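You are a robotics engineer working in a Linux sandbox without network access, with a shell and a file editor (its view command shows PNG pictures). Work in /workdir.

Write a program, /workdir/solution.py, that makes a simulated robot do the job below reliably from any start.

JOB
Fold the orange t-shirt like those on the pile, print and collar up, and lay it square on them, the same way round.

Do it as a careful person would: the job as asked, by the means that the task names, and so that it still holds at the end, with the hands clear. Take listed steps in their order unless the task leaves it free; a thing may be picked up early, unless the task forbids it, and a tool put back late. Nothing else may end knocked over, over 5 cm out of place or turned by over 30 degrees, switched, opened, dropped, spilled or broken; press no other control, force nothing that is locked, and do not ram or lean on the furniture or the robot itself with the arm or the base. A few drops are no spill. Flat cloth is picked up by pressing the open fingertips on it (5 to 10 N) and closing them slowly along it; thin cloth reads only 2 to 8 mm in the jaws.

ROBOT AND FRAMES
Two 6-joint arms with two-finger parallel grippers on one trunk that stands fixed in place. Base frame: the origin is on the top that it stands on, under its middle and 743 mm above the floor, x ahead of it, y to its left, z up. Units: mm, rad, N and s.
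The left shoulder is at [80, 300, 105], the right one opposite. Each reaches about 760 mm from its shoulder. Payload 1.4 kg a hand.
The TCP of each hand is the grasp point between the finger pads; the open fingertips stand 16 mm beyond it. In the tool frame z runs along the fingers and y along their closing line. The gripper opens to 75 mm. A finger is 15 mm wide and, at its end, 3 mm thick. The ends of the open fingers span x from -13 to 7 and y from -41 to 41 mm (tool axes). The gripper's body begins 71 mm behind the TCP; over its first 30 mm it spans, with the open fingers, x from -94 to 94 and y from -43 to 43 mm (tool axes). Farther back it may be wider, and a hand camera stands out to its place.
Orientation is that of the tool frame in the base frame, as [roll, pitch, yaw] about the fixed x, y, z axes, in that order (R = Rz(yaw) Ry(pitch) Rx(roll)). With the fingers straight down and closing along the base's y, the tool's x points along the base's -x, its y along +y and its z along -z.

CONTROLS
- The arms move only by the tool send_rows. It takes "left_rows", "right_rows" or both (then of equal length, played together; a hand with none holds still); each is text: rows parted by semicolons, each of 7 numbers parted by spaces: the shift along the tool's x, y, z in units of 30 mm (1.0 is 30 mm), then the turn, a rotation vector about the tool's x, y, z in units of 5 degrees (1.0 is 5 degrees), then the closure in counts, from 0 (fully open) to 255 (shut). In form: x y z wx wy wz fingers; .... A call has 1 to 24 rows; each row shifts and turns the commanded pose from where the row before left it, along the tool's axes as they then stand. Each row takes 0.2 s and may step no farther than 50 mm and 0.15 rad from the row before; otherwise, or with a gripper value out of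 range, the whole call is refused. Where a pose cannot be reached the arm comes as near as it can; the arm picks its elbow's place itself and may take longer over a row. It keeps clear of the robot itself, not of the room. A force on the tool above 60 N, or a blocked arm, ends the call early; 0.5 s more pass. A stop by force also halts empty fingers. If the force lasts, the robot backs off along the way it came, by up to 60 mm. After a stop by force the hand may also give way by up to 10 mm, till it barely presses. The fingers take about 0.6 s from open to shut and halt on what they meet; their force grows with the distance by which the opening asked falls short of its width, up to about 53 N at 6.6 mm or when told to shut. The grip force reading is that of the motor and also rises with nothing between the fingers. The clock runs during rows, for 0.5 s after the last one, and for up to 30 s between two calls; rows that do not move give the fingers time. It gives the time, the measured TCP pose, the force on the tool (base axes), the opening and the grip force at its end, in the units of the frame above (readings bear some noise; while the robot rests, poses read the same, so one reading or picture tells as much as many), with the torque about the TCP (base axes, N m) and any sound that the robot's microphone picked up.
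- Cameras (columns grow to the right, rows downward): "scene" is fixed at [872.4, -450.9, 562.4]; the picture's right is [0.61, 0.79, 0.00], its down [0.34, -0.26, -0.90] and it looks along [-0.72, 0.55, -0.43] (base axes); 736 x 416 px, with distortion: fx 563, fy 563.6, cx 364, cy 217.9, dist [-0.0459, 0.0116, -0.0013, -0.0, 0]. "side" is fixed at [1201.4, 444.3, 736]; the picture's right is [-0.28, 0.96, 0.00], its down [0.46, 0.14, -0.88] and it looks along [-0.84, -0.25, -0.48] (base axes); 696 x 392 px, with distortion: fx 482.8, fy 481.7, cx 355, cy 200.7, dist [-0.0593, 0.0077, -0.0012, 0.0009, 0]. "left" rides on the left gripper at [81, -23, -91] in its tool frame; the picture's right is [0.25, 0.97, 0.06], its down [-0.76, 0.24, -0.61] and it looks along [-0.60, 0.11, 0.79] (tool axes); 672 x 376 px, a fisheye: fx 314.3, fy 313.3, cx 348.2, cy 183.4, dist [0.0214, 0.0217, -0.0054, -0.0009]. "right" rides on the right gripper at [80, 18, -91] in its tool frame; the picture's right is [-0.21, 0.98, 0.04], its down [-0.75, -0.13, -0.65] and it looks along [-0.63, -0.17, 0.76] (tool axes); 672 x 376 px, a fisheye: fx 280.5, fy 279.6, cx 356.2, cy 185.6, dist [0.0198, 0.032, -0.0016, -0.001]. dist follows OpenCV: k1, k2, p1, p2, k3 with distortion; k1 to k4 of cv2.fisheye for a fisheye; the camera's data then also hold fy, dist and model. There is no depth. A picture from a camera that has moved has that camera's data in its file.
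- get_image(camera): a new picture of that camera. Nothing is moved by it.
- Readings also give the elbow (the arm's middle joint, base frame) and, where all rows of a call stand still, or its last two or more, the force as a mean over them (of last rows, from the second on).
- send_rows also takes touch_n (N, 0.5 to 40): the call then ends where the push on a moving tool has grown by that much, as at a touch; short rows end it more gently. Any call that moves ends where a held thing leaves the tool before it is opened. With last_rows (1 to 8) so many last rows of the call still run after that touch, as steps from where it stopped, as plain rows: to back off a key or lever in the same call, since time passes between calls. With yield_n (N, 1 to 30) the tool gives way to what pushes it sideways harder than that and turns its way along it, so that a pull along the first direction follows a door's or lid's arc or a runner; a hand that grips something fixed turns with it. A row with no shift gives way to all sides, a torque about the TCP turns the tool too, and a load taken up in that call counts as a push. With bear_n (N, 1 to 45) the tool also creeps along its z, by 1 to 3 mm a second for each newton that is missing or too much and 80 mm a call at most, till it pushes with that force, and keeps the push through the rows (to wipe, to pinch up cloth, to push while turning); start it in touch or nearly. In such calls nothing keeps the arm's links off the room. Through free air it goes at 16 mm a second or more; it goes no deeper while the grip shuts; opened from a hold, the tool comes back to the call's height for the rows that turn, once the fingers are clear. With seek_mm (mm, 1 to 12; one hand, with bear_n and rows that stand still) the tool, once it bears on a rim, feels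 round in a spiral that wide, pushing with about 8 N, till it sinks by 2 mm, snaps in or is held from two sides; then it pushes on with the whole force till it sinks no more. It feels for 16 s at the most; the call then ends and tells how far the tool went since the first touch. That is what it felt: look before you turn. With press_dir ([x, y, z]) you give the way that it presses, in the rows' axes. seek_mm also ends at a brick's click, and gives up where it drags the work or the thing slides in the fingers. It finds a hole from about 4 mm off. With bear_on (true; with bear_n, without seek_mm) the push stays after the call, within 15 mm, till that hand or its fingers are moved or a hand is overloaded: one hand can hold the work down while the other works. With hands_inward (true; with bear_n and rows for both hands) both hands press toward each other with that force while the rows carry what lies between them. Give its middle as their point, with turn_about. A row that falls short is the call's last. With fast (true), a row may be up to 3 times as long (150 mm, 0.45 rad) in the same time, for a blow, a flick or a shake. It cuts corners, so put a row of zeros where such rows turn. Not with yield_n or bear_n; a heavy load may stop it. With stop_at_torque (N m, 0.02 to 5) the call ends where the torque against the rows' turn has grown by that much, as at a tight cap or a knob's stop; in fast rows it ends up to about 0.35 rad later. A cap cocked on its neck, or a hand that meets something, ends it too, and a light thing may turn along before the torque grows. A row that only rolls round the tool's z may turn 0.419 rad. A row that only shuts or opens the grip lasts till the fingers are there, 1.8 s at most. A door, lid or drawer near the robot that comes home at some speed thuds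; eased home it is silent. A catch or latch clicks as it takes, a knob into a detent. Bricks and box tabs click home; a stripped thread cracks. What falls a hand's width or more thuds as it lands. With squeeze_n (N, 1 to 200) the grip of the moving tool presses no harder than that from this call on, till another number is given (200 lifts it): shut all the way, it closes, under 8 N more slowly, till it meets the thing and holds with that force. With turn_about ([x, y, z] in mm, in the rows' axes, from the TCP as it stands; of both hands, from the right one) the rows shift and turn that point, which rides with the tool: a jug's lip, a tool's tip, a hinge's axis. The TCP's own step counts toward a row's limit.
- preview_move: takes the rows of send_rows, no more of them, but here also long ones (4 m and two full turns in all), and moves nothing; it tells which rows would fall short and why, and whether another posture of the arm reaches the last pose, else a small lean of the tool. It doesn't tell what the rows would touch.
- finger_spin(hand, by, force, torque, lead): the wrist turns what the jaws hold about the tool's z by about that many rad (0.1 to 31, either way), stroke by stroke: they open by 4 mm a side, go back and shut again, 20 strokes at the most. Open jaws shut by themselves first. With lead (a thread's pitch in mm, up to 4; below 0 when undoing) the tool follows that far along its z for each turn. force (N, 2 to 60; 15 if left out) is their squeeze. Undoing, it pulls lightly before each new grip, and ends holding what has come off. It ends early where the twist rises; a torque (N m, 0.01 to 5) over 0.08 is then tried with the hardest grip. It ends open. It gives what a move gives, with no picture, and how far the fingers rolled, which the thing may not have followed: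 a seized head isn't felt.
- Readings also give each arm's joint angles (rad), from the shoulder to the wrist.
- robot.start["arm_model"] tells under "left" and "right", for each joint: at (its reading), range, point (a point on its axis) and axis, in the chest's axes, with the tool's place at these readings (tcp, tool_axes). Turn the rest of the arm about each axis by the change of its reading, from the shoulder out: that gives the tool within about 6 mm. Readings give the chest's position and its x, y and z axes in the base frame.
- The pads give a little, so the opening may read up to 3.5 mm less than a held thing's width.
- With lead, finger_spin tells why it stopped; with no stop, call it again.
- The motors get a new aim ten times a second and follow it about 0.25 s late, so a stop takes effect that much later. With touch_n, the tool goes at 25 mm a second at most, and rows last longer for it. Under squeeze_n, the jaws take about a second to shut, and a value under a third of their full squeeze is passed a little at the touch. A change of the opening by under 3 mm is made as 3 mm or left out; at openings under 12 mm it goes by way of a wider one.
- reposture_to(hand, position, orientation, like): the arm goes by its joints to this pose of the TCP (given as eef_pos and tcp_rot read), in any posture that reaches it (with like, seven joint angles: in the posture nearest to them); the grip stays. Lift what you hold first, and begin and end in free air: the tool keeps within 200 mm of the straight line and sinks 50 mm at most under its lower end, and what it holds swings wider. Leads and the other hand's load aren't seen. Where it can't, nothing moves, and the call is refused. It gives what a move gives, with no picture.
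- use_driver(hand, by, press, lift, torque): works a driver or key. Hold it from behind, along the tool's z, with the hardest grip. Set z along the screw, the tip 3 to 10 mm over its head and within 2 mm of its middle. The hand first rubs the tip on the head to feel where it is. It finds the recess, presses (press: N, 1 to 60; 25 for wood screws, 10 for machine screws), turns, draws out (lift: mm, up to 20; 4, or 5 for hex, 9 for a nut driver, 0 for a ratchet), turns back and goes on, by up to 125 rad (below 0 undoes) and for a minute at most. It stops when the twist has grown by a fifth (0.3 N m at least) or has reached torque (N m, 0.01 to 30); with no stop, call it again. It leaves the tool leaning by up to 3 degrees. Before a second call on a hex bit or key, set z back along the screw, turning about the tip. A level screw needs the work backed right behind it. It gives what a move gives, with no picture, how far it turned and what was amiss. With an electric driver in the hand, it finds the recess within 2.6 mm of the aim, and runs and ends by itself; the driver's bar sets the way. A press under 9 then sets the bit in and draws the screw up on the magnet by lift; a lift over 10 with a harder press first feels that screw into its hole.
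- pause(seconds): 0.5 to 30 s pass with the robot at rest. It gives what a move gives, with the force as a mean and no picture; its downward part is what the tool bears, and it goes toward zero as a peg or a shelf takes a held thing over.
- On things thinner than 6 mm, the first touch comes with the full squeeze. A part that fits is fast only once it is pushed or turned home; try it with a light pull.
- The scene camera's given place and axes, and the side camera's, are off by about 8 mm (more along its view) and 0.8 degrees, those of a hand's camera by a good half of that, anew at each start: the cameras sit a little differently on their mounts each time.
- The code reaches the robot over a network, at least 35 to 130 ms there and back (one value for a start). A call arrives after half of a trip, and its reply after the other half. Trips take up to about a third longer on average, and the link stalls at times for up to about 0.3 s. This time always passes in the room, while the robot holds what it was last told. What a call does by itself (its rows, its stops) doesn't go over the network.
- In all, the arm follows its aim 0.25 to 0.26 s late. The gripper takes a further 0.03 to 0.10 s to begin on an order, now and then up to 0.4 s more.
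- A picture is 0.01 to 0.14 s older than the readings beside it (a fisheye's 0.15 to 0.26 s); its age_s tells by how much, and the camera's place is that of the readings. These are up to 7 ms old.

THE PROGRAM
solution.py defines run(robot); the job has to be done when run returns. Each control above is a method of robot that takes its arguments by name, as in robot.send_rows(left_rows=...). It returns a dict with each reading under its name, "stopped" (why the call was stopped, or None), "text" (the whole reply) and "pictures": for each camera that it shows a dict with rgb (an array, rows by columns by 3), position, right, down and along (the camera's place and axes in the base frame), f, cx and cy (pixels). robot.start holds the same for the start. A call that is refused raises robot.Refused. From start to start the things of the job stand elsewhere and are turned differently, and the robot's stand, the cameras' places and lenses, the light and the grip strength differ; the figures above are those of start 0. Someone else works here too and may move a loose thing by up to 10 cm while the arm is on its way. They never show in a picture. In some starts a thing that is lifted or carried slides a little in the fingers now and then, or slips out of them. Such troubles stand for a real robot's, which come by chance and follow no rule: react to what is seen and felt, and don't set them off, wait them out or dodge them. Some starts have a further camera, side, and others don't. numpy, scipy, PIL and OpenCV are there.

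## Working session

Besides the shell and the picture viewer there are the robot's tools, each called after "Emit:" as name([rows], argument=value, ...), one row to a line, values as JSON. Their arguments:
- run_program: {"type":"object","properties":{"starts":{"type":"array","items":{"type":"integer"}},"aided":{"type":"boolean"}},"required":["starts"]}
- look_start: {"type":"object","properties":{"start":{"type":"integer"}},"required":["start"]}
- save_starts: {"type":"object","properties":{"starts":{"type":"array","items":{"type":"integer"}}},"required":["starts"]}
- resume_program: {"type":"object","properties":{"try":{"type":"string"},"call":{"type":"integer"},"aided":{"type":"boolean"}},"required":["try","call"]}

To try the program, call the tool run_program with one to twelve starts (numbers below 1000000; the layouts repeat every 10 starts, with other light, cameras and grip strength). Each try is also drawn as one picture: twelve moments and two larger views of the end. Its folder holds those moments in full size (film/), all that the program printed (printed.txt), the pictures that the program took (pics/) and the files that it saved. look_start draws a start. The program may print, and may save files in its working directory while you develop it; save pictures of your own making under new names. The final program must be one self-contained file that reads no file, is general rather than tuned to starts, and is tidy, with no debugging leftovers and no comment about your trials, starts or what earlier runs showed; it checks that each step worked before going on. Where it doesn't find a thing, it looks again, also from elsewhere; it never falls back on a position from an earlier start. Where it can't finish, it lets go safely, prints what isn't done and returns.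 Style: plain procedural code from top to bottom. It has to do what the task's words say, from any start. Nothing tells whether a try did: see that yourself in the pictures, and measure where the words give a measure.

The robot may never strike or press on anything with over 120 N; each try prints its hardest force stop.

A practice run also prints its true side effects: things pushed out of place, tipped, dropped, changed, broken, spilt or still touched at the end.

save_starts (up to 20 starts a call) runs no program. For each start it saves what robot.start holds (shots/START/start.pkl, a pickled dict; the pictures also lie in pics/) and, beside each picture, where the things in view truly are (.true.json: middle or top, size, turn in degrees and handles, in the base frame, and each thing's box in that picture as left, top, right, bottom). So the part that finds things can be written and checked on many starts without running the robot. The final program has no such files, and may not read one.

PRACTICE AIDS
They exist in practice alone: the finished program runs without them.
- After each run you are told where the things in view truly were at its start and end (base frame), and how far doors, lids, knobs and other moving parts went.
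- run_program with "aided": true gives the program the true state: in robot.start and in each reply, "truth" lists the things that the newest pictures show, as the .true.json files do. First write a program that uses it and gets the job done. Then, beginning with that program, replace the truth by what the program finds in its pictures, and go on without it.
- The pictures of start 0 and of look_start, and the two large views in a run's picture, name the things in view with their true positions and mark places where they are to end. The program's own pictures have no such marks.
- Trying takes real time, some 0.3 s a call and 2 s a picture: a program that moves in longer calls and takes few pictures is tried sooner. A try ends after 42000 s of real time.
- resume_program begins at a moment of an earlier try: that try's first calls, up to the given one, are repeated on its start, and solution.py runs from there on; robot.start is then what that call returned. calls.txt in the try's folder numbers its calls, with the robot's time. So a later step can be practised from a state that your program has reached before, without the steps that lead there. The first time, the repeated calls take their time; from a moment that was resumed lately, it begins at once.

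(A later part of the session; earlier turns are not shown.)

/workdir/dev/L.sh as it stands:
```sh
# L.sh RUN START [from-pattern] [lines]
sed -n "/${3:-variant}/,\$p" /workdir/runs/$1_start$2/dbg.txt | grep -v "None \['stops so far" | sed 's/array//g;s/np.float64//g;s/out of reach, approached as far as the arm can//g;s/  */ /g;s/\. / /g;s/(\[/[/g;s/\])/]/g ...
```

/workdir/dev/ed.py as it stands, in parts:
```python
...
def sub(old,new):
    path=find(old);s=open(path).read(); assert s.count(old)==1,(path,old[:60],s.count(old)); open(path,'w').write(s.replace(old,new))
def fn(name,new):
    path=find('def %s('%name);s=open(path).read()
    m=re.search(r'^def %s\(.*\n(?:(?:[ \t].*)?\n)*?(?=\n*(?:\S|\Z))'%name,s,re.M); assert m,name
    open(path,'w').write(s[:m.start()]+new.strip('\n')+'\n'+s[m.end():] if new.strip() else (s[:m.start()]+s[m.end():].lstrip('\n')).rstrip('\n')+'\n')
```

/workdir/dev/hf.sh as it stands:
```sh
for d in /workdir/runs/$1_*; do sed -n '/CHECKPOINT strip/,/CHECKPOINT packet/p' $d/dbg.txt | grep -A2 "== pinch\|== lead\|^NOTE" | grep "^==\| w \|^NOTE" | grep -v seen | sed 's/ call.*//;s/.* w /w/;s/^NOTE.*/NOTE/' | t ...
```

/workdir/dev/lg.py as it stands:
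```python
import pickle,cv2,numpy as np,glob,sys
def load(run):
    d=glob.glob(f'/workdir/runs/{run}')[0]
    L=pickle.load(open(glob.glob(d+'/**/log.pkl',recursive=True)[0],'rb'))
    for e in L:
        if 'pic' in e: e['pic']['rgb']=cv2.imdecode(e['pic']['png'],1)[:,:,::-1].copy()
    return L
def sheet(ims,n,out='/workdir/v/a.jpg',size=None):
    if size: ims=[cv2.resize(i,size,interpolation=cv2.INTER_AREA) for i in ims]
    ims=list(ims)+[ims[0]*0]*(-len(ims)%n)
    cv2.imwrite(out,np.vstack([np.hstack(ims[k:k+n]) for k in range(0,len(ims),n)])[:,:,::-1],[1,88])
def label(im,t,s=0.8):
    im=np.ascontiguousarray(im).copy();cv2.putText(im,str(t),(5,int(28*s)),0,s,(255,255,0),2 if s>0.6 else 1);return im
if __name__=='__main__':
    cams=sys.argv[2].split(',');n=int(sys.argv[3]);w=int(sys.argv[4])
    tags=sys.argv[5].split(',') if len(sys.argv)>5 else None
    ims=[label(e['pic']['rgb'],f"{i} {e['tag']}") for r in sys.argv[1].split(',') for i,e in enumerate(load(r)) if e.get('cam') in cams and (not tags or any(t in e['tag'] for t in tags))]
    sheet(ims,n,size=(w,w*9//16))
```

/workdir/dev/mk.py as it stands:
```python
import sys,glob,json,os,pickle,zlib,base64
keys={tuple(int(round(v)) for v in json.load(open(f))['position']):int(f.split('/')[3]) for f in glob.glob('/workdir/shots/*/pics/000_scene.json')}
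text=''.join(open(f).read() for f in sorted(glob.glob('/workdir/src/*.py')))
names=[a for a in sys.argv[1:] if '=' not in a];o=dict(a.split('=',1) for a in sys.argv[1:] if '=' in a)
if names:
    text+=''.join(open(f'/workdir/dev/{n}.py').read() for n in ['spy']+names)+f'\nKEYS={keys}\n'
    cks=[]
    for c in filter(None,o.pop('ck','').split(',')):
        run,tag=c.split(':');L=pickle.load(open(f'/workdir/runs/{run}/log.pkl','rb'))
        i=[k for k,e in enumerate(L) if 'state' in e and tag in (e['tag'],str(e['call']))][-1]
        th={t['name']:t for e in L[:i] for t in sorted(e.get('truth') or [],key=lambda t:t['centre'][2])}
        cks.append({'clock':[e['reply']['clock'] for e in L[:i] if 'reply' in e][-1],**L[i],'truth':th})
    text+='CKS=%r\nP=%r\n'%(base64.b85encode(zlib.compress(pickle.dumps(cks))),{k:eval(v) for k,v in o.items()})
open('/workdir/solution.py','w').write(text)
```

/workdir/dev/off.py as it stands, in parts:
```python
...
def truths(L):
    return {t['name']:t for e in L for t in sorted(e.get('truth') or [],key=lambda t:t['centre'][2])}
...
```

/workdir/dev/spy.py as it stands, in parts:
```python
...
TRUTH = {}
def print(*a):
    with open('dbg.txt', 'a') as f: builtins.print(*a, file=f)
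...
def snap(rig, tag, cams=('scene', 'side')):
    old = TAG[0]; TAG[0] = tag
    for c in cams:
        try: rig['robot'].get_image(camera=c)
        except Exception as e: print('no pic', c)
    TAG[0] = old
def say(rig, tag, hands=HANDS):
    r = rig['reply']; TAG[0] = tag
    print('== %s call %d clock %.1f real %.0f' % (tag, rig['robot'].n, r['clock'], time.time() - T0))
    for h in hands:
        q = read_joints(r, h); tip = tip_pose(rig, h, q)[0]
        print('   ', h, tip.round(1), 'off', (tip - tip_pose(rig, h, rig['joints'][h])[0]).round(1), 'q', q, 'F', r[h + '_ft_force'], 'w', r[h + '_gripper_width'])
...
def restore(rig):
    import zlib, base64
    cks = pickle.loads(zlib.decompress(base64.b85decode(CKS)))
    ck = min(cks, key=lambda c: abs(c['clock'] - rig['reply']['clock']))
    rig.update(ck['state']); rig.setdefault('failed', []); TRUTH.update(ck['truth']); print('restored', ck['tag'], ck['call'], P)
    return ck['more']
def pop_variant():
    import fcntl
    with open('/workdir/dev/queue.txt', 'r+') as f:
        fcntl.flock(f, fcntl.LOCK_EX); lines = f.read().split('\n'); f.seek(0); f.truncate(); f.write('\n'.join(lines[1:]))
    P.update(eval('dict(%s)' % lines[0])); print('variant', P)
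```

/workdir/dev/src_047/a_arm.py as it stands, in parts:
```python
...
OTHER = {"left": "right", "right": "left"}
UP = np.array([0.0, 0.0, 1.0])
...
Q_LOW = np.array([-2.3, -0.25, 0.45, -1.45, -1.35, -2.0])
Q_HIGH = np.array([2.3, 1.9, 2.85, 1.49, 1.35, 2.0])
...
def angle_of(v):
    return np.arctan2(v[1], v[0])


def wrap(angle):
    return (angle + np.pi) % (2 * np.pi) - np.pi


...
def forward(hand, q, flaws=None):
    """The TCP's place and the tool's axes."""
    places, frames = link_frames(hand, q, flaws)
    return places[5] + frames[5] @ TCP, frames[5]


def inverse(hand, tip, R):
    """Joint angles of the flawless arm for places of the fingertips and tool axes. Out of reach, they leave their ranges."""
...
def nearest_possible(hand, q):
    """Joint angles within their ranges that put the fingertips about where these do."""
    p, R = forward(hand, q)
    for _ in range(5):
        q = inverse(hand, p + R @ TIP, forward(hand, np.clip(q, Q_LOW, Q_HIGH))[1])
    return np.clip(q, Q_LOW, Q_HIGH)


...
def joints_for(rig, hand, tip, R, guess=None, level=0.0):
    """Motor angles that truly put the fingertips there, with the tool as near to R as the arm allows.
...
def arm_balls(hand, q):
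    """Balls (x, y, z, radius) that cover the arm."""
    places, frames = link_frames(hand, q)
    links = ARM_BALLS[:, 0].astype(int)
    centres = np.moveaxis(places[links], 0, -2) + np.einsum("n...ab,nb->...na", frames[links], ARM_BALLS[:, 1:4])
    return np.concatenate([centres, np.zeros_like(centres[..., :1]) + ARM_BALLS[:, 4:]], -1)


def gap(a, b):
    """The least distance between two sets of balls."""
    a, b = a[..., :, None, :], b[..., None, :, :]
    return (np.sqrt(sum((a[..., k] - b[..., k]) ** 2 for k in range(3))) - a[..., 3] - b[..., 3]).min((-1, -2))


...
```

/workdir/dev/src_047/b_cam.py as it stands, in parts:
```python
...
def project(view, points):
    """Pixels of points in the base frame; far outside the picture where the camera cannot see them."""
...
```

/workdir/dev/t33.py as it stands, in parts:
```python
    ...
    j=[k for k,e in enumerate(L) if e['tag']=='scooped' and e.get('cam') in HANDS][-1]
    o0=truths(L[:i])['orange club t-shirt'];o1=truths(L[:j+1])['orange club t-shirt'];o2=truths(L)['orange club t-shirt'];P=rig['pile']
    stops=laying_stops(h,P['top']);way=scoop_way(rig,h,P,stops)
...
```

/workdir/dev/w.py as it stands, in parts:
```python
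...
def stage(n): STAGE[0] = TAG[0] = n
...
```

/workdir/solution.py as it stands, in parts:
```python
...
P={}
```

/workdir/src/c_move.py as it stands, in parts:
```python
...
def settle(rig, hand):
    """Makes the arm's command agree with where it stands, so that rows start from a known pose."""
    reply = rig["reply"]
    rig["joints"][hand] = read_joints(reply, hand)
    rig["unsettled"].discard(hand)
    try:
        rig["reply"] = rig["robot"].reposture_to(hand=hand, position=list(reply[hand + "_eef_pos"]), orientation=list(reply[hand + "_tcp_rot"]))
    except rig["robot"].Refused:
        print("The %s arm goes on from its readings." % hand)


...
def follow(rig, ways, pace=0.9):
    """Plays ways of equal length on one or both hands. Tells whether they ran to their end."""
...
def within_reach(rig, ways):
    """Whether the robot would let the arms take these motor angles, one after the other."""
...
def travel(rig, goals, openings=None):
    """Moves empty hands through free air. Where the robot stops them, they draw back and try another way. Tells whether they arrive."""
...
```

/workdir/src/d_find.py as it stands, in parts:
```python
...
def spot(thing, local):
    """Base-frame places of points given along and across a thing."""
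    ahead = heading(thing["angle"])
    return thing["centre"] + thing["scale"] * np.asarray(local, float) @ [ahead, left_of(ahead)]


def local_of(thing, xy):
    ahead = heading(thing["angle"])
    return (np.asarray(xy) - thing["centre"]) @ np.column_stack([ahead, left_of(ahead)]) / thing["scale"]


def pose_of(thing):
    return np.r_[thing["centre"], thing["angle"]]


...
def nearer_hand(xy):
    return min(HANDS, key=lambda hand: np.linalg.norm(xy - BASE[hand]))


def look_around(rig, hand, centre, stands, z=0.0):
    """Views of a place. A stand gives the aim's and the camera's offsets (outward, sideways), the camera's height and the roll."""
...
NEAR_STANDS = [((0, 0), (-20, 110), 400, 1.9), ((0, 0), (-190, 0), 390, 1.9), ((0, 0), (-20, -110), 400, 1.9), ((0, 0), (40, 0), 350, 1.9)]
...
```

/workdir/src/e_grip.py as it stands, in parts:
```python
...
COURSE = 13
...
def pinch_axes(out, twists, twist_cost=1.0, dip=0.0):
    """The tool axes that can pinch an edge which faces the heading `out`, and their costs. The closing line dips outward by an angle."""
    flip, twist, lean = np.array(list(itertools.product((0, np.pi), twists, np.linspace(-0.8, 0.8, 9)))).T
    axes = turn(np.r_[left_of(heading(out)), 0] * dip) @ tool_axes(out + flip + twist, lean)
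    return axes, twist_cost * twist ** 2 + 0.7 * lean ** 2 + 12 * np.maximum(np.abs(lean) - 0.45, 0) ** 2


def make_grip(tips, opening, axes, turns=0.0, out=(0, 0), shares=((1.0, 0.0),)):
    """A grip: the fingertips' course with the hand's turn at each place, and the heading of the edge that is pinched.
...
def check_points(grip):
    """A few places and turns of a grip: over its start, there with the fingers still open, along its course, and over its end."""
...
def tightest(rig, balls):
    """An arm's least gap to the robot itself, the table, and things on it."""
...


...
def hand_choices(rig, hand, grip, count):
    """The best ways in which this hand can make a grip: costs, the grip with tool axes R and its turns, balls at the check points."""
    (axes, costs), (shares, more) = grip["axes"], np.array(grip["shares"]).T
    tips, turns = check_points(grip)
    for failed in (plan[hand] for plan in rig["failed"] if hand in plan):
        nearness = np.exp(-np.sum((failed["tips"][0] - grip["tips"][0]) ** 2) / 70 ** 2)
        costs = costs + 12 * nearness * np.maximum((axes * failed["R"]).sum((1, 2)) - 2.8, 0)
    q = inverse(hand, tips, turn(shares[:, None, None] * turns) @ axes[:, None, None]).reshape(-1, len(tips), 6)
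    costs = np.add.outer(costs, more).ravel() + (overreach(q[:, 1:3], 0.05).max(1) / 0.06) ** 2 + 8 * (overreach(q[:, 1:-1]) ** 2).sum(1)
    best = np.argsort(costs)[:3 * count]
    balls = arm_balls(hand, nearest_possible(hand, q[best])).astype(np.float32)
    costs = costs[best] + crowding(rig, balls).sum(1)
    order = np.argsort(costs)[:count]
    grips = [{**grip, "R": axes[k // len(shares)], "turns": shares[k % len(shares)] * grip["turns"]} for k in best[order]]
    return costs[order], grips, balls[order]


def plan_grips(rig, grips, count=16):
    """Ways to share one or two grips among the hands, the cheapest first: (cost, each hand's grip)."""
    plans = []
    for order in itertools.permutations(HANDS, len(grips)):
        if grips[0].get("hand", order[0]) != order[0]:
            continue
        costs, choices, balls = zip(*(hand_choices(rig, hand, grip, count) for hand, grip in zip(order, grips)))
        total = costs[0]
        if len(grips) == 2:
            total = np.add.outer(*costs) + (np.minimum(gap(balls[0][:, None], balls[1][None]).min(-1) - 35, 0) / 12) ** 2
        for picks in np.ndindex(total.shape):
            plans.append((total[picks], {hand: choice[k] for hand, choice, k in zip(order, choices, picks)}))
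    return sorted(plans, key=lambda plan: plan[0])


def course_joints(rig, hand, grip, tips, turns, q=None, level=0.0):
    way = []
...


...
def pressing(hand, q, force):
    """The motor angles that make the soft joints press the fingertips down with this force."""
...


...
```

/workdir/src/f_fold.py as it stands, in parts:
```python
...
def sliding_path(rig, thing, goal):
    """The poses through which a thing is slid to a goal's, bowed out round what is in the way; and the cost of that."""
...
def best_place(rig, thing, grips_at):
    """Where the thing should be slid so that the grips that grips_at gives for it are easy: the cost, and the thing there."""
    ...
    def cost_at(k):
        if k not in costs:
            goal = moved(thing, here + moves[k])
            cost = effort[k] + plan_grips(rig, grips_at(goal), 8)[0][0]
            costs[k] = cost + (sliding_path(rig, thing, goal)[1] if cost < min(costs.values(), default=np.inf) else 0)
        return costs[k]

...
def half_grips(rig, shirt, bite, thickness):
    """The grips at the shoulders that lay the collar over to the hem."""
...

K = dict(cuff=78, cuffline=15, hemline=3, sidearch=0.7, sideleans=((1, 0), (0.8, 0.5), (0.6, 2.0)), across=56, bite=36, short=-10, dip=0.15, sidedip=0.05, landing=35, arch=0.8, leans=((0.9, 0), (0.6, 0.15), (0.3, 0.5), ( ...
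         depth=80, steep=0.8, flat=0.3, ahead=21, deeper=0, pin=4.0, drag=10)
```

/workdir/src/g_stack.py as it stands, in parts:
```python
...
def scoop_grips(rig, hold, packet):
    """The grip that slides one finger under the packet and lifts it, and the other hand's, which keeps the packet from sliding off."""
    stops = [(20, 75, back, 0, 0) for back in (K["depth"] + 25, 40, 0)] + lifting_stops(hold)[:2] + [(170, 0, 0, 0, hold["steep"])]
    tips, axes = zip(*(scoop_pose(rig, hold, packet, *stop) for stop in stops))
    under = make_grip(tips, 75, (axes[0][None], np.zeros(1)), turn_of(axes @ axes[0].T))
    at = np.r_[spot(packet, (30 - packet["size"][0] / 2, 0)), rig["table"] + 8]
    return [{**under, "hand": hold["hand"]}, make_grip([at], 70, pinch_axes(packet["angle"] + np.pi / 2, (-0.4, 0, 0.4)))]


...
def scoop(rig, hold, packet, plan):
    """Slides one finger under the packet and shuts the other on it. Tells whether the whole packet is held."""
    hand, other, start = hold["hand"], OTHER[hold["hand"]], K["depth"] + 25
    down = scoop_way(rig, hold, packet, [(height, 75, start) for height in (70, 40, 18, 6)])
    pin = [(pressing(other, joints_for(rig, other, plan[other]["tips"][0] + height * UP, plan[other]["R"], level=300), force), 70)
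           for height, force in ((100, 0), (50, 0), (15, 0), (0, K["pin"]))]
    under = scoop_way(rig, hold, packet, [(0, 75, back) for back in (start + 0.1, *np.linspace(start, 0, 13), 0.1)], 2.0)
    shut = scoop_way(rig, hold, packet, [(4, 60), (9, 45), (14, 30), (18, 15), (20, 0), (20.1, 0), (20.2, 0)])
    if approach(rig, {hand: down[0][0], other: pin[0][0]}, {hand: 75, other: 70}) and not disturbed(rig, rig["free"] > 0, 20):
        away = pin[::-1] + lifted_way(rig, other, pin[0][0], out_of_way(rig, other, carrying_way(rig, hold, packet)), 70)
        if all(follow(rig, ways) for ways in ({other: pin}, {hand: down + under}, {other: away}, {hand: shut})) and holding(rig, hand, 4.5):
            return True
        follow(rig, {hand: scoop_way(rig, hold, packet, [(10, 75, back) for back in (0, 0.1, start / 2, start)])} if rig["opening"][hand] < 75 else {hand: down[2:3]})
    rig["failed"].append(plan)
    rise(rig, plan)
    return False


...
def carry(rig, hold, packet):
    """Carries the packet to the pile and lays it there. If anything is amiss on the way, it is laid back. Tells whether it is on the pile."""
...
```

View /workdir/v/a.jpg

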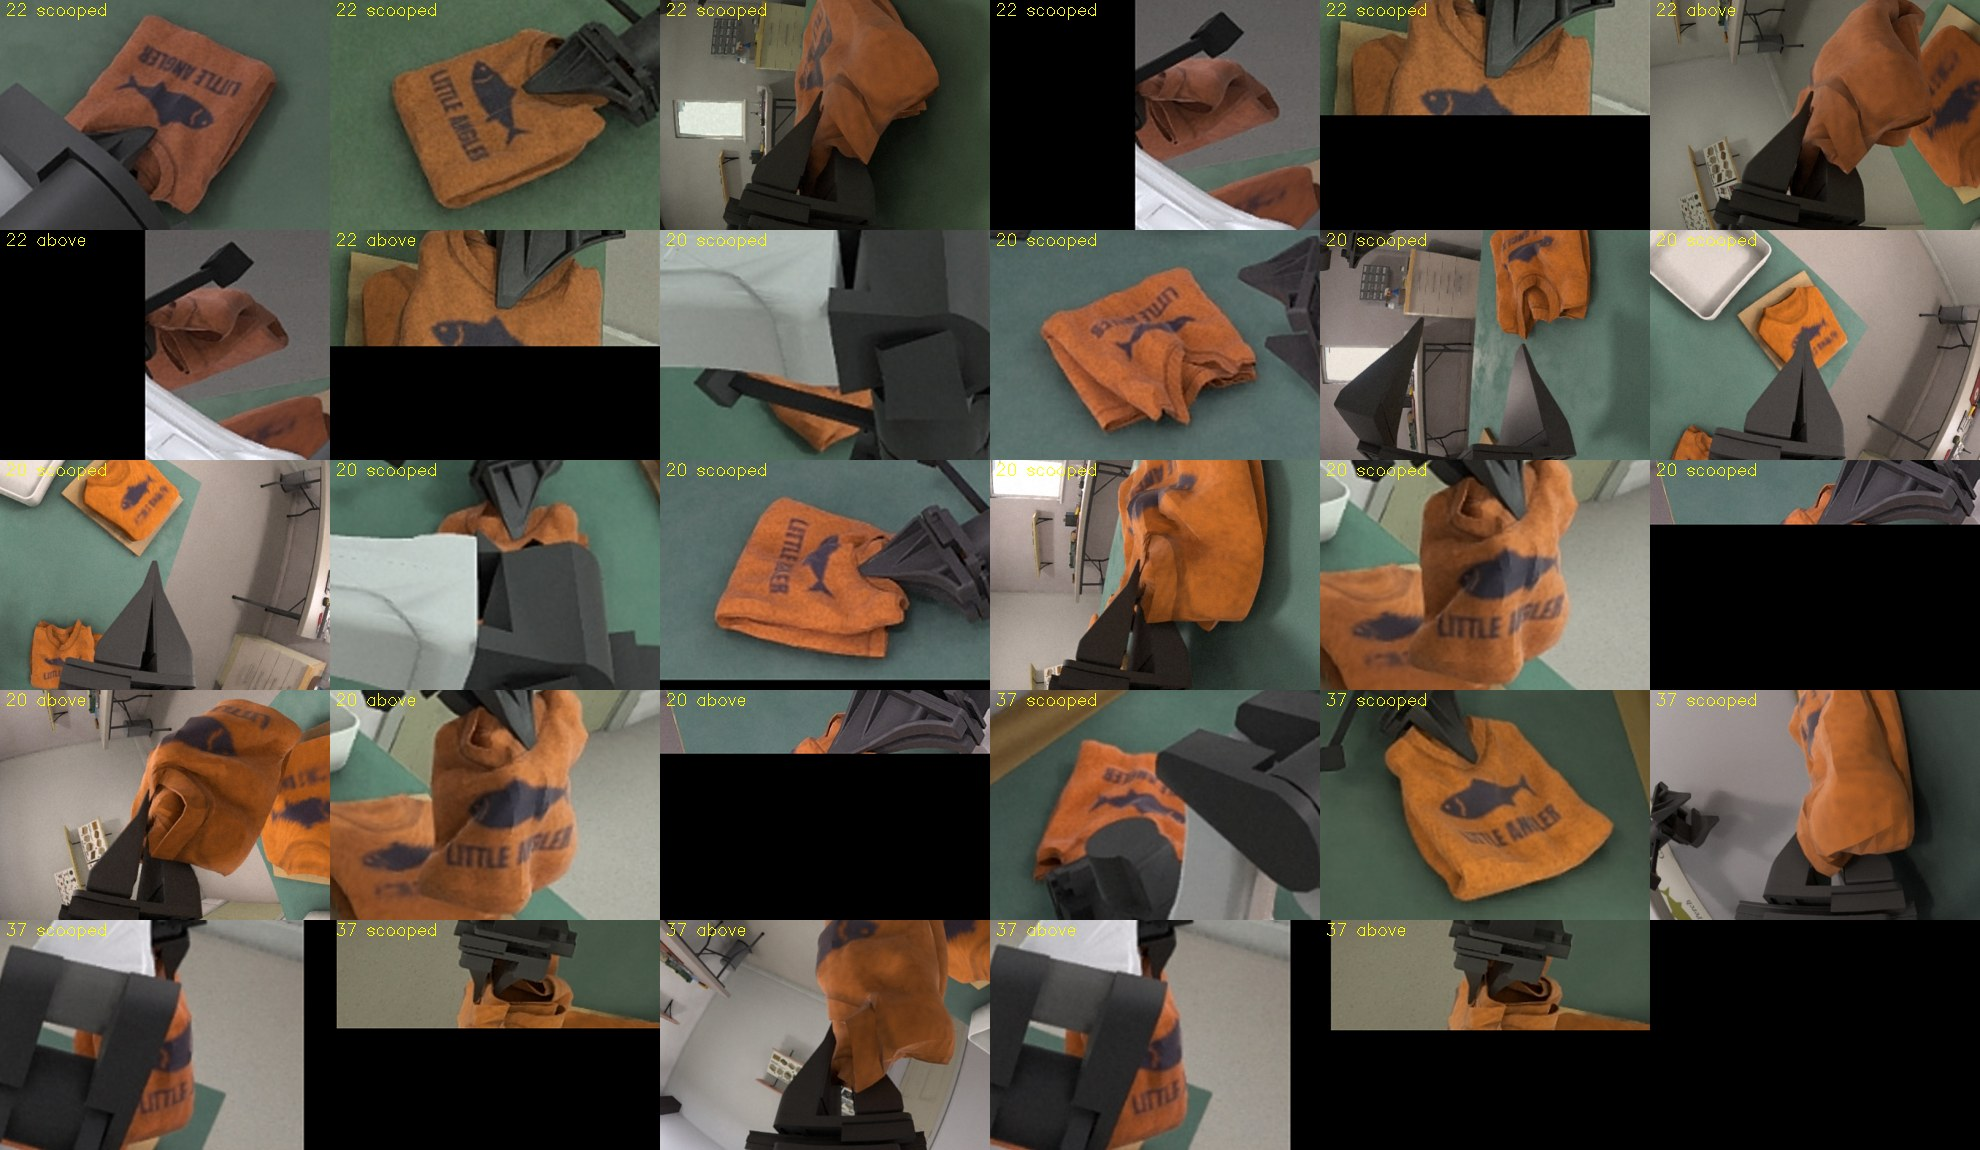

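```bash
cd /workdir/dev; cat > fin2.py <<'E'
import sys
from off import *
# fin2.py RUN_startN,... ncols width views : laid views cropped round the true centre
ims=[];w=int(sys.argv[3])
for r in sys.argv[1].split(','):
    A=load(r);T=truths(A);c=np.array(T['orange club t-shirt']['centre'],float)
    L=[e for e in A if e.get('cam') in ('left','right') and e['tag'].startswith('laid')]
    for e in [L[k] for k in map(int,sys.argv[4].split(',')) if k<len(L)]:
        p=e['pic'];im=p['rgb'];v={'lens':p,'place':np.array(p['position'],float),'axes':np.column_stack([p['right'],p['down'],p['along']])}
        u,vv=project(v,c[None]);rr=150*p['f']/np.linalg.norm(c-v['place']);k=w/2/rr
        ims.append(label(cv2.warpAffine(im,np.array([[k,0,w/2-k*u[0]],[0,k,w/2-k*vv[0]]]),(w,w),flags=cv2.INTER_CUBIC),r.replace('_start',':'),.55))
sheet(ims,int(sys.argv[2]))
E
python fin2.py 047_start10,047_start16,047_start6,048_start20,048_start37,048_start22 6 300 1,2
```

```text
(no output)
```

View /workdir/v/a.jpg

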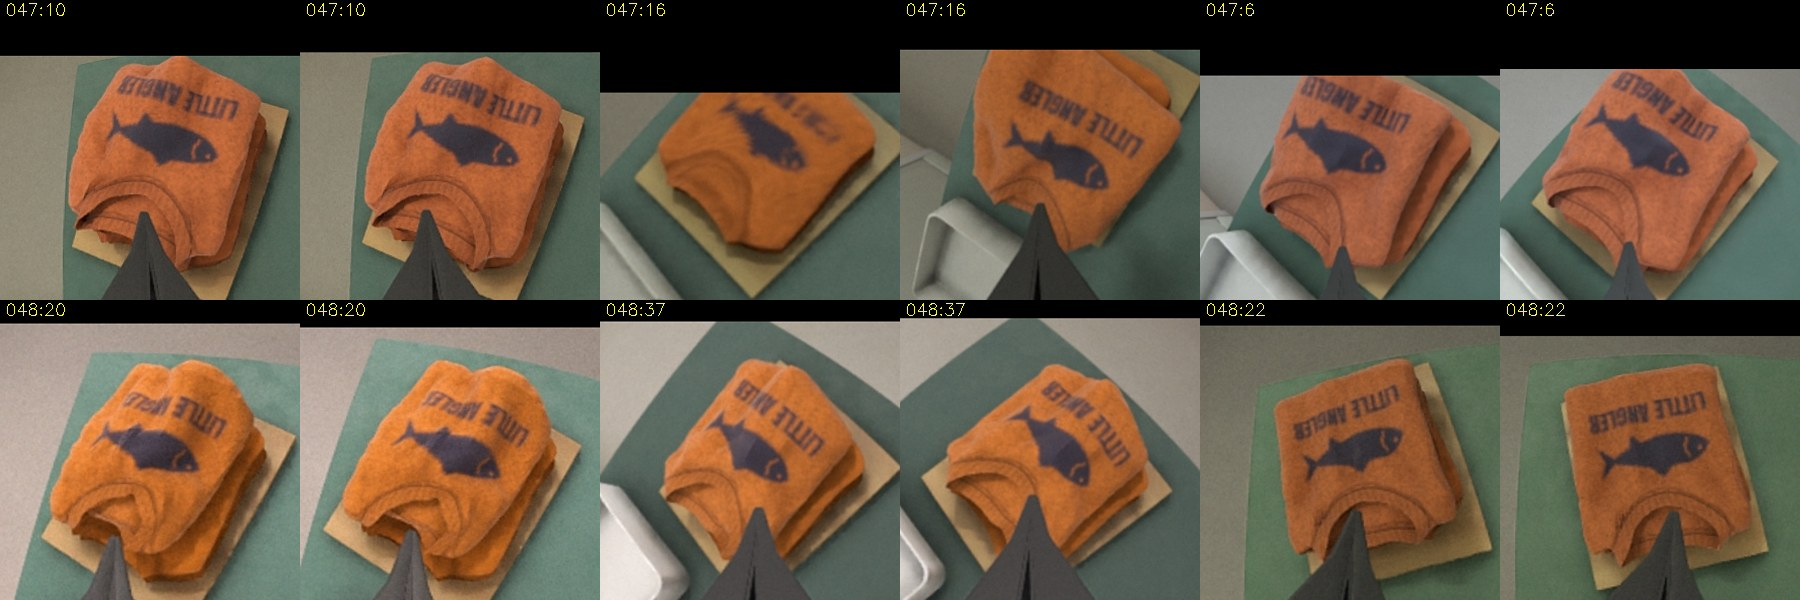

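```bash
cd /workdir; grep -c changes runs/048_*/dbg.txt; grep changes runs/048_*/dbg.txt | sed 's/np.float64//g' | cut -c1-90; W=200 sh dev/L.sh 048 20 "CHECKPOINT scoop" 5; sed -n '490,502p' runs/048_start36/calls.txt; n=$(grep -m1 'CHECKPOINT scoop' runs/048_start20/dbg.txt | cut -d' ' -f3); sed -n "$n,$((n+12))p" runs/048_start20/calls.txt; ls runs/048_start20; cd dev; python crop.py 048:36 scooped 5 330 left,right,scene,side 170
```

```text
runs/048_start20/dbg.txt:0
runs/048_start22/dbg.txt:0
runs/048_start23/dbg.txt:1
runs/048_start25/dbg.txt:1
runs/048_start26/dbg.txt:0
runs/048_start29/dbg.txt:0
runs/048_start31/dbg.txt:1
runs/048_start34/dbg.txt:0
runs/048_start35/dbg.txt:1
runs/048_start36/dbg.txt:0
runs/048_start37/dbg.txt:0
runs/048_start38/dbg.txt:0
runs/048_start23/dbg.txt:changes [(0.0), (625.0)]
runs/048_start25/dbg.txt:changes [(950.0), (0.0)]
runs/048_start31/dbg.txt:changes [(550.0), (0.0)]
runs/048_start35/dbg.txt:changes [(0.0), (850.0)]
CHECKPOINT scoop 389
== scooped call 400 clock 530.1 real 2841
 left [344.2 104.9 108.4] off [ 1.6 0.2 -1.8] q [-0.06 0.47 1.75 1.11 1.3 0.23] F [-0.1, 0.5, 0.0] w 74.9
 scooped [[288.0, -2.0, 9.0], 32.0), [667.0, 202.0, 38.0], 48.0), [663.0, 204.0, 18.0], 28.0)]
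== pile seen call 421 clock 550.1 real 2869
490 702.2 s pause
491 706.3 s send_rows
492 707.1 s send_rows
493 707.2 s get_image
494 707.4 s get_image
495 709.2 s send_rows
496 713.6 s send_rows
497 716.3 s send_rows
498 718.3 s send_rows
499 720.1 s send_rows
500 721.6 s send_rows
501 722.4 s send_rows
502 722.5 s get_image
389 509.1 s pause
390 512.7 s send_rows
391 513.5 s send_rows
392 513.6 s get_image
393 513.8 s get_image
394 515.6 s send_rows
395 520.1 s send_rows
396 523.5 s send_rows
397 525.8 s send_rows
398 527.7 s send_rows
399 529.3 s send_rows
400 530.1 s send_rows
401 530.3 s get_image
calls.txt
dbg.txt
film
film.png
log.pkl
pics
printed.txt
solution.py
```

View /workdir/v/a.jpg

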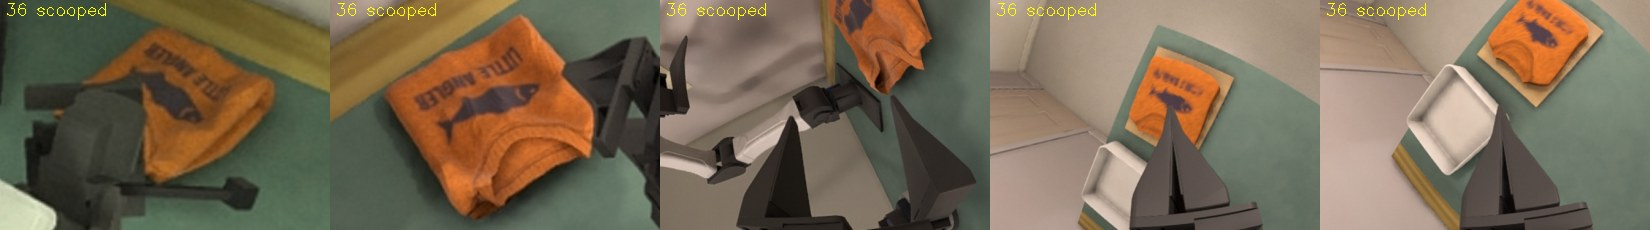

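```bash
cd /workdir/runs; for d in 02[0-9]_* 03[0-9]_* 04[0-6]_*; do echo "$d $(grep -h -m1 -E '^variant|^restored' $d/dbg.txt 2>/dev/null | sed "s/'//g;s/variant//" | cut -c1-150)"; done | awk 'NF>2' | cut -c1-170
```

```text
020_start1  {pics: 1, bite: 25, arch: 0.6, clamp: 20, depth: 78, over: 0}
020_start11  {pics: 1, bite: 38, arch: 0.8, clamp: 40, depth: 78, over: 25}
020_start12  {pics: 1, bite: 30, arch: 0.8, clamp: 20, depth: 78, over: 40}
020_start14  {pics: 1, bite: 30, arch: 0.6, clamp: 20, depth: 88, over: 25}
020_start18  {pics: 1, bite: 35, arch: 0.7, clamp: 30, depth: 78, over: 15}
020_start2  {pics: 1, bite: 25, arch: 0.95, clamp: 30, depth: 85, over: 40}
020_start21  {pics: 1, bite: 30, arch: 0.7, across: 52, clamp: 20, depth: 70, over: 40}
020_start24  {pics: 1, bite: 30, arch: 0.8, across: 70, clamp: 10, depth: 85, over: 40}
020_start28  {pics: 1, bite: 30, arch: 0.8, clamp: 20, depth: 78, over: 25}
020_start4  {pics: 1, bite: 30, arch: 0.95, clamp: 20, depth: 78, over: 50}
020_start7  {pics: 1, bite: 30, arch: 0.8, clamp: 20, depth: 78, over: 25, pin: False}
020_start8  {pics: 1, bite: 25, arch: 0.8, clamp: 0, depth: 78, over: 25}
021_start28 restored scoop 258 {up: [(0, 70), (0, 115), (0, 163)], down: [(120, 115), (115, 75), (80, 45), (40, 28), (0, 14)]}
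022_start28 restored scoop 258 {up: [(0, 163)], down: [(120, 115), (115, 75), (80, 45), (40, 28), (0, 14)]}
023_start21 restored scoop 226 {up: [(0, 163)], down: [(120, 115), (115, 75), (80, 45), (40, 28), (0, 14)]}
024_start28 restored scoop 258 {up: [(0, 30, 90), (0, 60, 190)], down: [(0, 170, 140), (0, 120, 80), (0, 60, 40), (0, 0, 14)]}
025_start21 restored scoop 226 {up: [(0, 30, 90), (0, 60, 190)], down: [(0, 170, 140), (0, 120, 80), (0, 60, 40), (0, 0, 14)]}
026_start28 restored scoop 258 {}
027_start21 restored scoop 226 {}
028_start28 restored scoop 258 {}
029_start28 restored packet 238 {down: [(160, 190), (160, 120), (90, 65), (13, 25)]}
030_start21 restored packet 208 {down: [(160, 190), (160, 120), (90, 65), (13, 25)]}
031_start28 restored scoop 40 {down: [(210, 205), (130, 125), (50, 50), (-15, 25)], psi: -0.78, th: 1.33, deep: 60}
032_start21 restored scoop 18 {down: [(210, 205), (130, 125), (50, 50), (-15, 25)], psi: -0.78, th: 1.33, deep: 60}
033_start21 restored scoop 18 {down: [(210, 205), (130, 125), (50, 50), (-15, 25)], psi: -0.78, th: 1.33, deep: 60}
034_start28 restored packet 238 {}
035_start21 restored packet 208 {}
036_start24 restored packet 223 {}
037_start21 restored packet 208 {}
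038_start18 restored packet 209 {}
039_start18 restored haul 34 {}
040_start21 restored haul 18 {}
041_start18 restored haul 34 {}
042_start21 restored haul 18 {}
043_start18 restored haul 34 {}
044_start18 restored haul 34 {}
046_start1  {steep: 0.9, flat: 0.15}
046_start11  {steep: 0.0, flat: 0.0}
046_start12  {steep: 0.7, flat: 0.4, hemline: 0, cuffline: 12}
046_start14  {steep: 0.3, flat: 0.15, deeper: 12}
046_start17  {steep: 0.9, flat: 0.7}
046_start18  {steep: 0.3, flat: 0.15}
046_start2  {steep: 0.3, flat: 0.15, hemline: -2, cuffline: 4}
046_start21  {steep: 0.3, flat: 0.15, hemline: 0, cuffline: 12}
046_start28  {steep: 0.0, flat: 0.0, deeper: 12}
046_start4  {steep: 0.9, flat: 0.7, deeper: 12}
046_start7  {steep: 0.7, flat: 0.4}
046_start8  {steep: 0.9, flat: 0.7, hemline: -2, cuffline: 4}
```

```bash
cd /workdir/dev; cp -r ../src src_048; cat ed.py; cat > /tmp/p1.py <<'E'
from ed import *
fn('nearest_possible','''def nearest_possible(hand, tip, q):
    """Joint angles near these, but within their ranges, that put the fingertips about there."""
    for _ in range(5):
        outward = np.maximum(Q_LOW[2] - q[..., 2:3], 0) * [0, 0, 0, 1.35, 0, 0]
        q = inverse(hand, tip, forward(hand, np.clip(q, Q_LOW, Q_HIGH) - outward)[1])
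    return np.clip(q, Q_LOW, Q_HIGH)
''')
sub('nearest_possible(hand, q[best])','nearest_possible(hand, tips, q[best])')
fn('choose','''def arms_gap(grips, first, second):
    """The least gap between two arms' balls, at the check points at which both are at work."""
    return gap(first, second)[..., :min(grip.get("stays", COURSE) for grip in grips)].min(-1)


def workable(rig, plans, limit):
    """Some plans under a cost limit that keep the arms clear of everything, the cheapest first: cost, plan and motor angles."""
    for cost, plan in [plans[k] for k in (0, 1, 2, 3, 5, 7, 11, 16, 24, 36, 54, 80, 120) if k < len(plans) and plans[k][0] < limit]:
        ways = {hand: course_joints(rig, hand, grip, *check_points(grip)) for hand, grip in plan.items()}
        balls = [arm_balls(hand, way) for hand, way in ways.items()]
        if min(tightest(rig, b).min() for b in balls) > 0 and (len(balls) == 1 or arms_gap(plan.values(), *balls) > 12):
            yield cost, plan, ways


def choose(rig, plans, limit):
    """The cheapest of the plans that the robot can follow, or None if all of those cost more than the limit."""
    for _, plan, ways in workable(rig, plans, limit):
        if within_reach(rig, ways):
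            return plan
        rig["failed"].append(plan)
    return None
''')
sub('gap(balls[0][:, None], balls[1][None]).min(-1) - 35','arms_gap(grips, balls[0][:, None], balls[1][None]) - 35')
sub('''            cost = effort[k] + plan_grips(rig, grips_at(goal), 8)[0][0]
            costs[k] = cost + (sliding_path(rig, thing, goal)[1] if cost < min(costs.values(), default=np.inf) else 0)
''','''            plans = plan_grips(rig, grips_at(goal), 8)
            costs[k] = effort[k] + plans[0][0]
            if costs[k] == min(costs.values()):
                costs[k] = effort[k] + sliding_path(rig, thing, goal)[1] + next(workable(rig, plans[:4], np.inf), [plans[0][0] + 10])[0]
''')
sub('''    return [{**under, "hand": hold["hand"]}, make_grip([at], 70, pinch_axes(packet["angle"] + np.pi / 2, (-0.4, 0, 0.4)))]''','''    pin = make_grip([at], 70, pinch_axes(packet["angle"] + np.pi / 2, (-0.4, 0, 0.4)))
    return [{**under, "hand": hold["hand"]}, {**pin, "stays": 6}]''')
E
cp /tmp/p1.py p_tmp.py; python p_tmp.py; cat > t35.py <<'E'
from off import *
def ck(run,tag):
    e=[e for e in load(run) if 'state' in e and e['tag']==tag][-1];e['state'].setdefault('slack',22);return e['state'],e['more']
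if __name__=='__main__':
  for s in (20,31,22,23,34,25,26,37,38,29):
    rig,m=ck(f'048_start{s}','strip');sh=m['shirt'];out=[s]
    for K['dip'],b in ((0.15,36),(0.05,42),(0,42),(-0.08,42)):
        t=time.time();c,g=best_place(rig,sh,lambda p:half_grips(rig,p,b,2));out+=['| %.1f'%c,pose_of(g).round(1),'%.0fs'%(time.time()-t)]
    print(*out)
E
python t35.py
```

```text
import re,glob
def find(pat):
    f=[p for p in sorted(glob.glob('/workdir/src/*.py')) if pat in open(p).read()]; assert len(f)==1,(pat[:70],f); return f[0]
def sub(old,new):
    path=find(old);s=open(path).read(); assert s.count(old)==1,(path,old[:60],s.count(old)); open(path,'w').write(s.replace(old,new))
def fn(name,new):
    path=find('def %s('%name);s=open(path).read()
    m=re.search(r'^def %s\(.*\n(?:(?:[ \t].*)?\n)*?(?=\n*(?:\S|\Z))'%name,s,re.M); assert m,name
    open(path,'w').write(s[:m.start()]+new.strip('\n')+'\n'+s[m.end():] if new.strip() else (s[:m.start()]+s[m.end():].lstrip('\n')).rstrip('\n')+'\n')
20 | 4.4 [272.8  12.3   6.9] 16s | 4.0 [312.8  52.3   6.7] 13s | 4.2 [312.8  52.3   6.7] 13s | 5.4 [312.8  32.3   6.9] 13s
31 | 4.8 [290.1  30.   -6.8] 19s | 5.2 [250.1 -50.   -5.4] 19s | 4.0 [310.1  30.   -3.6] 18s | 4.1 [310.1  10.   -2.6] 18s
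22 | 7.5 [313.4  56.5  -2.4] 14s | 5.5 [313.4  36.5  -3.6] 10s | 5.8 [293.4  96.5  -6.9] 9s | 7.6 [313.4  36.5  -3.6] 10s
23 | 5.6 [366.  136.7   2.7] 11s | 5.8 [326.   76.7   2.7] 11s | 5.3 [346.   96.7   2.9] 13s | 5.3 [346.  176.7   5.7] 13s
34 | 4.8 [346.6  20.3   3.8] 9s | 4.9 [286.6  20.3   5.8] 10s | 3.6 [326.6  60.3   3.7] 9s | 4.8 [326.6 -19.7   2.6] 10s
25 | 5.0 [366.4 186.7   2.9] 15s | 4.2 [346.4 146.7   2.7] 15s | 3.9 [326.4  46.7   2.7] 14s | 4.2 [306.4  26.7   2.7] 14s
26 | 3.0 [ 362.2 -111.9    3.6] 14s | 3.2 [ 362.2 -111.9    3.5] 15s | 3.3 [ 322.2 -111.9    6.6] 15s | 3.1 [ 362.2 -151.9    6.6] 16s
37 | 3.9 [308.9  59.9   5.8] 13s | 3.9 [328.9  59.9   5.8] 12s | 3.7 [328.9  39.9   2.9] 12s | 3.8 [348.9 -20.1   3.6] 11s
38 | 5.8 [369.4 156.8   2.9] 19s | 4.9 [309.4 136.8   5.7] 12s | 5.3 [349.4 136.8   2.7] 12s | 5.3 [329.4 156.8   5.7] 12s
29 | 8.6 [255.4  76.1   6.5] 22s | 5.6 [355.4 156.1   2.8] 21s | 5.6 [355.4 176.1   2.8] 21s | 4.9 [315.4  56.1   2.6] 18s
```

```bash
cd /workdir/dev; sh hf.sh 046; sh hf.sh 047; sh hf.sh 048; for r in 047 048; do for d in ../runs/${r}_*; do echo $(basename $d) $(sed -n '1,/CHECKPOINT strip/p' $d/dbg.txt | grep -A2 '== pinch' | grep -o ' w .*' | tr -d '\n'); done; done
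```

```text
1: pinch True w3.4 w3.5 l w3.0 w3.4 
11: pinch True w2.2 w4.3 l w2.0 w2.5 
12: pinch False w0.0 w4.0 pinch True w5.7 w3.8 l w5.3 w3.6 
14: pinch True w4.6 w4.6 l w4.4 w4.6 
17: pinch True w5.2 w5.9 l w2.6 w5.5 
18: pinch True w3.2 w2.4 l w3.0 w2.4 
2: pinch True w4.9 w4.5 l w2.4 w2.1 pinch False w0.0 w0.0 NOTE NOTE 
21: pinch True w4.0 w4.5 l w3.5 w4.5 
4: pinch True w5.0 w3.2 l w4.7 w1.9 
7: pinch True w4.9 w3.3 l w4.0 w3.2 
8: pinch True w5.7 w4.1 l w5.1 w3.8 
0: pinch True w1.6 w4.1 lead False w0.0 w3.8 lead False w0.0 w3.8 
10: pinch True w3.4 w3.4 l w3.1 w3.4 
12: pinch False w0.0 w5.5 pinch True w5.1 w6.1 l w2.5 w4.0 
13: pinch False w2.9 w0.0 pinch True w4.3 w2.2 l w4.0 w2.2 
15: pinch True w4.9 w4.5 l w2.2 w4.0 
16: pinch True w1.7 w2.4 l w1.7 w2.4 
19: pinch True w2.8 w3.4 l w1.8 w3.3 
2: pinch False w0.0 w1.8 pinch True w6.6 w4.2 l w3.1 w3.8 
3: pinch True w4.7 w4.5 l w2.2 w4.1 
5: pinch False w0.0 w3.9 pinch True w4.5 w3.5 l w4.5 w3.4 
6: pinch False w0.7 w0.0 pinch True w1.7 w2.4 l w1.7 w2.4 
9: pinch True w4.8 w4.8 l w4.6 w2.5 
20: pinch True w4.0 w4.0 l w4.0 w4.0 l w3.8 w4.0 l w3.8 w4.0 l w3.6 w4.0 
22: pinch False w0.0 w2.7 pinch True w4.4 w4.8 l w4.2 w4.2 l w4.2 w4.2 l w4.2 w4.2 l w4.2 w4.2 
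23: pinch False w1.4 w1.1 pinch True w4.6 w4.6 l w1.6 w4.3 l w1.6 w4.3 l w1.6 w4.3 l w1.6 w4.3 
25: pinch False w1.6 w0.0 pinch True w4.6 w4.6 l w4.1 w4.6 l w4.1 w4.6 l w3.9 w4.6 l w3.9 w4.4 
26: pinch False w3.2 w2.3 pinch True w4.5 w4.2 l w4.3 w3.9 l w4.3 w3.9 l w4.3 w3.8 l w4.3 w3.6 
31: pinch True w3.7 w3.0 l w3.3 w3.0 l w3.3 w3.0 l w3.3 w3.0 l w3.3 w3.0 
35: pinch True w2.6 w4.8 l w2.6 w4.5 l w2.2 w4.5 l w2.2 w4.5 l w2.2 w4.5 
36: pinch False w1.6 w1.0 pinch True w3.5 w2.9 l w3.2 w2.9 l w3.2 w2.6 l w3.2 w2.6 l w3.2 w2.6 
37: pinch False w0.0 w2.9 pinch True w2.7 w2.6 l w2.6 w2.6 l w2.6 w2.6 l w2.6 w2.6 l w2.4 w2.6 
047_start0 w 2.2 w 3.5 w 2.7 w 3.0
047_start10 w 2.7 w 3.1 w 3.4 w 2.0
047_start12 w 1.9 w 2.3 w 1.9 w 2.9
047_start13 w 2.5 w 2.9 w 3.2 w 4.3
047_start15 w 3.0 w 2.5 w 2.0 w 3.6
047_start16 w 2.7 w 2.0 w 3.7
047_start19 w 2.4 w 4.2 w 2.5
047_start2 w 1.8 w 2.1 w 2.4 w 2.1
047_start3 w 1.9 w 2.2 w 2.3
047_start5 w 3.5 w 2.7 w 2.4 w 3.5
047_start6 w 2.0 w 2.0 w 2.4
047_start9 w 2.5 w 2.1 w 4.4 w 4.8
048_start20 w 2.3 w 2.9 w 2.9 w 3.6
048_start22 w 2.1 w 3.4 w 2.3 w 2.5
048_start23 w 1.9 w 2.2 w 2.2 w 2.7
048_start25 w 2.5 w 3.5 w 2.3 w 2.8
048_start26 w 2.0 w 3.1 w 3.2 w 4.2
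048_start29 w 2.8 w 2.9 w 4.1 w 4.1
048_start31 w 2.2 w 4.1 w 3.0 w 3.3
048_start34 w 3.0 w 2.6 w 3.0 w 3.3
048_start35 w 3.5 w 3.8 w 2.9 w 2.6
048_start36 w 2.2 w 3.2 w 2.6 w 4.2
048_start37 w 2.2 w 2.6 w 2.0 w 2.7
048_start38 w 2.3 w 2.7 w 3.0 w 2.3
```

```bash
cd /workdir/dev; grep -A1 '^K = ' src_046/f_fold.py; grep -H 'CHECKPOINT scoop' ../runs/04[78]_*/dbg.txt | sed 's/.*runs.//'; cat > p_tmp.py <<'E'
from ed import *
sub('bite=36, short=-10, dip=0.15','bite=42, short=-10, dip=0.05')
sub('deeper=0, ','retreat=0, ')
sub('''    hand, other, start = hold["hand"], OTHER[hold["hand"]], K["depth"] + 25''','''    hand, other, start = hold["hand"], OTHER[hold["hand"]], K["depth"] + 25''')
sub('''(start + 0.1, *np.linspace(start, 0, 13), 0.1)]''','''(start + 0.1, *np.linspace(start, -K["retreat"], 13), 0.1 - K["retreat"], -K["retreat"] / 2, 0.1)]''')
E
python p_tmp.py; cat > e16.py <<'E'

def true_state(tag):
    T = TRUTH; o = T['orange club t-shirt']; p = T['folded club t-shirt']
    a = np.radians(T['shirt board']['yaw'] + 90); a += np.pi * (abs(wrap(a - RIG[0]['pile']['angle'])) > 2)
    F = {'centre': np.array(p['centre'][:2]), 'angle': a, 'scale': 1}
    c = local_of(F, np.array(o['corners'])[:, :2]); q = c[np.argsort(np.arctan2(*(c - c.mean(0)).T[::-1]))]
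    f = lambda x: ' '.join('%d' % round(v) for v in np.ravel(x))
    print('TRUE', tag, '| mean', f(local_of(F, o['centre'][:2])), '| neck', f(local_of(F, o['neck'][:2])), '| corners', ', '.join(map(f, q)), '| turn', f(np.degrees(angle_of(q[1] + q[2] - q[0] - q[3]))),
          '| z', f([o['centre'][2] - p['top_z'], o['top_z'] - p['top_z']]), 'open', o['lies_open'], '| pile', f(p['centre']), f(p['top_z']))
RIG = []
def glance(rig, tag):
    stage(tag); c = rig['pile']['centre']
    look_around(rig, nearer_hand(c), c, NEAR_STANDS[1:2], 75); true_state(tag); snap(rig, tag, ['side', 'scene'])
def pat_test(rig, force, places):
    pile = rig['pile']
    for at in places:
        grip = make_grip([np.r_[spot(pile, at), rig['table'] + pile['top'] + 20]], 0, pinch_axes(0, np.arange(8) * np.pi / 8, 0.0))
        plan = choose(rig, plan_grips(rig, [grip]), 99) or plan_grips(rig, [grip])[0][1]
        (hand, grip), = plan.items()
        way = [(pressing(hand, joints_for(rig, hand, grip['tips'][0] + h * UP, grip['R']), f * force), 0) for h, f in ((60, 0), (25, 0), (10, 0), (0, 0.5), (-2, 1), (-2.1, 1), (-2, 0.3), (10, 0), (60, 0))]
        travel(rig, {hand: way[0][0]}); follow(rig, {hand: way[:6]}); say(rig, 'pat', [hand]); follow(rig, {hand: way[6:]})
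def main(rig):
    pop_variant(); K.update(P); RIG.append(rig)
    packet = restore(rig)['packet']
    hand, flip, skew = P['hold']; length = packet['size'][0]
    hold = {"hand": hand, "flip": flip, "skew": skew, "steep": K['steep'], "flat": K['flat'], "hang": length - K["depth"] * np.cos(skew),
            "at": np.array([length / 2 - K["depth"] * np.cos(skew), -K.get('aside', 15) * np.sin(skew)]), "ahead": K["ahead"] * (1 - 0.7 * abs(skew))}
    plan = plan_grips(rig, scoop_grips(rig, hold, packet))[0][1]
    if scoop(rig, hold, packet, plan) and carry(rig, hold, packet):
        glance(rig, 'laid')
        for force in P.get('pat', []):
            pat_test(rig, force, [(-65, 0), (-15, 0), (35, 0)]); glance(rig, 'laid%d' % force)
E
cat > queue.txt <<'E'
hold=('right',0,0.7),steps=1,steep=1.35,pat=[5]
hold=('right',0,0.7),steps=1,steep=0.8,depth=70,retreat=20,pat=[3,7]
E
python mk.py w e9 e16 ck=048_start37:scoop
```

```text
K = dict(cuff=78, cuffline=9, hemline=-8, sidearch=0.7, sideleans=((1, 0), (0.8, 0.5), (0.6, 2.0)), across=56, bite=36, short=5, landing=35, arch=0.8, leans=((0.9, 0), (0.6, 0.15), (0.3, 0.5), (0, 1.5)),
         depth=80, steep=0.3, flat=0.15, deeper=0, pin=4.0, drag=10)
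047_start0/dbg.txt:CHECKPOINT scoop 272
047_start0/dbg.txt:CHECKPOINT scoop 335
047_start10/dbg.txt:CHECKPOINT scoop 271
047_start12/dbg.txt:CHECKPOINT scoop 347
047_start13/dbg.txt:CHECKPOINT scoop 392
047_start15/dbg.txt:CHECKPOINT scoop 279
047_start16/dbg.txt:CHECKPOINT scoop 417
047_start16/dbg.txt:CHECKPOINT scoop 504
047_start19/dbg.txt:CHECKPOINT scoop 297
047_start2/dbg.txt:CHECKPOINT scoop 368
047_start3/dbg.txt:CHECKPOINT scoop 304
047_start5/dbg.txt:CHECKPOINT scoop 349
047_start6/dbg.txt:CHECKPOINT scoop 518
047_start9/dbg.txt:CHECKPOINT scoop 324
048_start20/dbg.txt:CHECKPOINT scoop 389
048_start20/dbg.txt:CHECKPOINT scoop 460
048_start22/dbg.txt:CHECKPOINT scoop 468
048_start23/dbg.txt:CHECKPOINT scoop 394
048_start25/dbg.txt:CHECKPOINT scoop 396
048_start31/dbg.txt:CHECKPOINT scoop 374
048_start35/dbg.txt:CHECKPOINT scoop 376
048_start36/dbg.txt:CHECKPOINT scoop 490
048_start37/dbg.txt:CHECKPOINT scoop 445
```

```bash
cd /workdir/dev; cat > queue.txt <<'E'
hold=('left',0,0.6),steps=1,steep=1.35,pat=[5]
hold=('left',0,0.6),steps=1,steep=0.8,depth=70,retreat=20,pat=[3,7]
E
python mk.py w e9 e16 ck=047_start10:scoop
```

```text
(no output)
```

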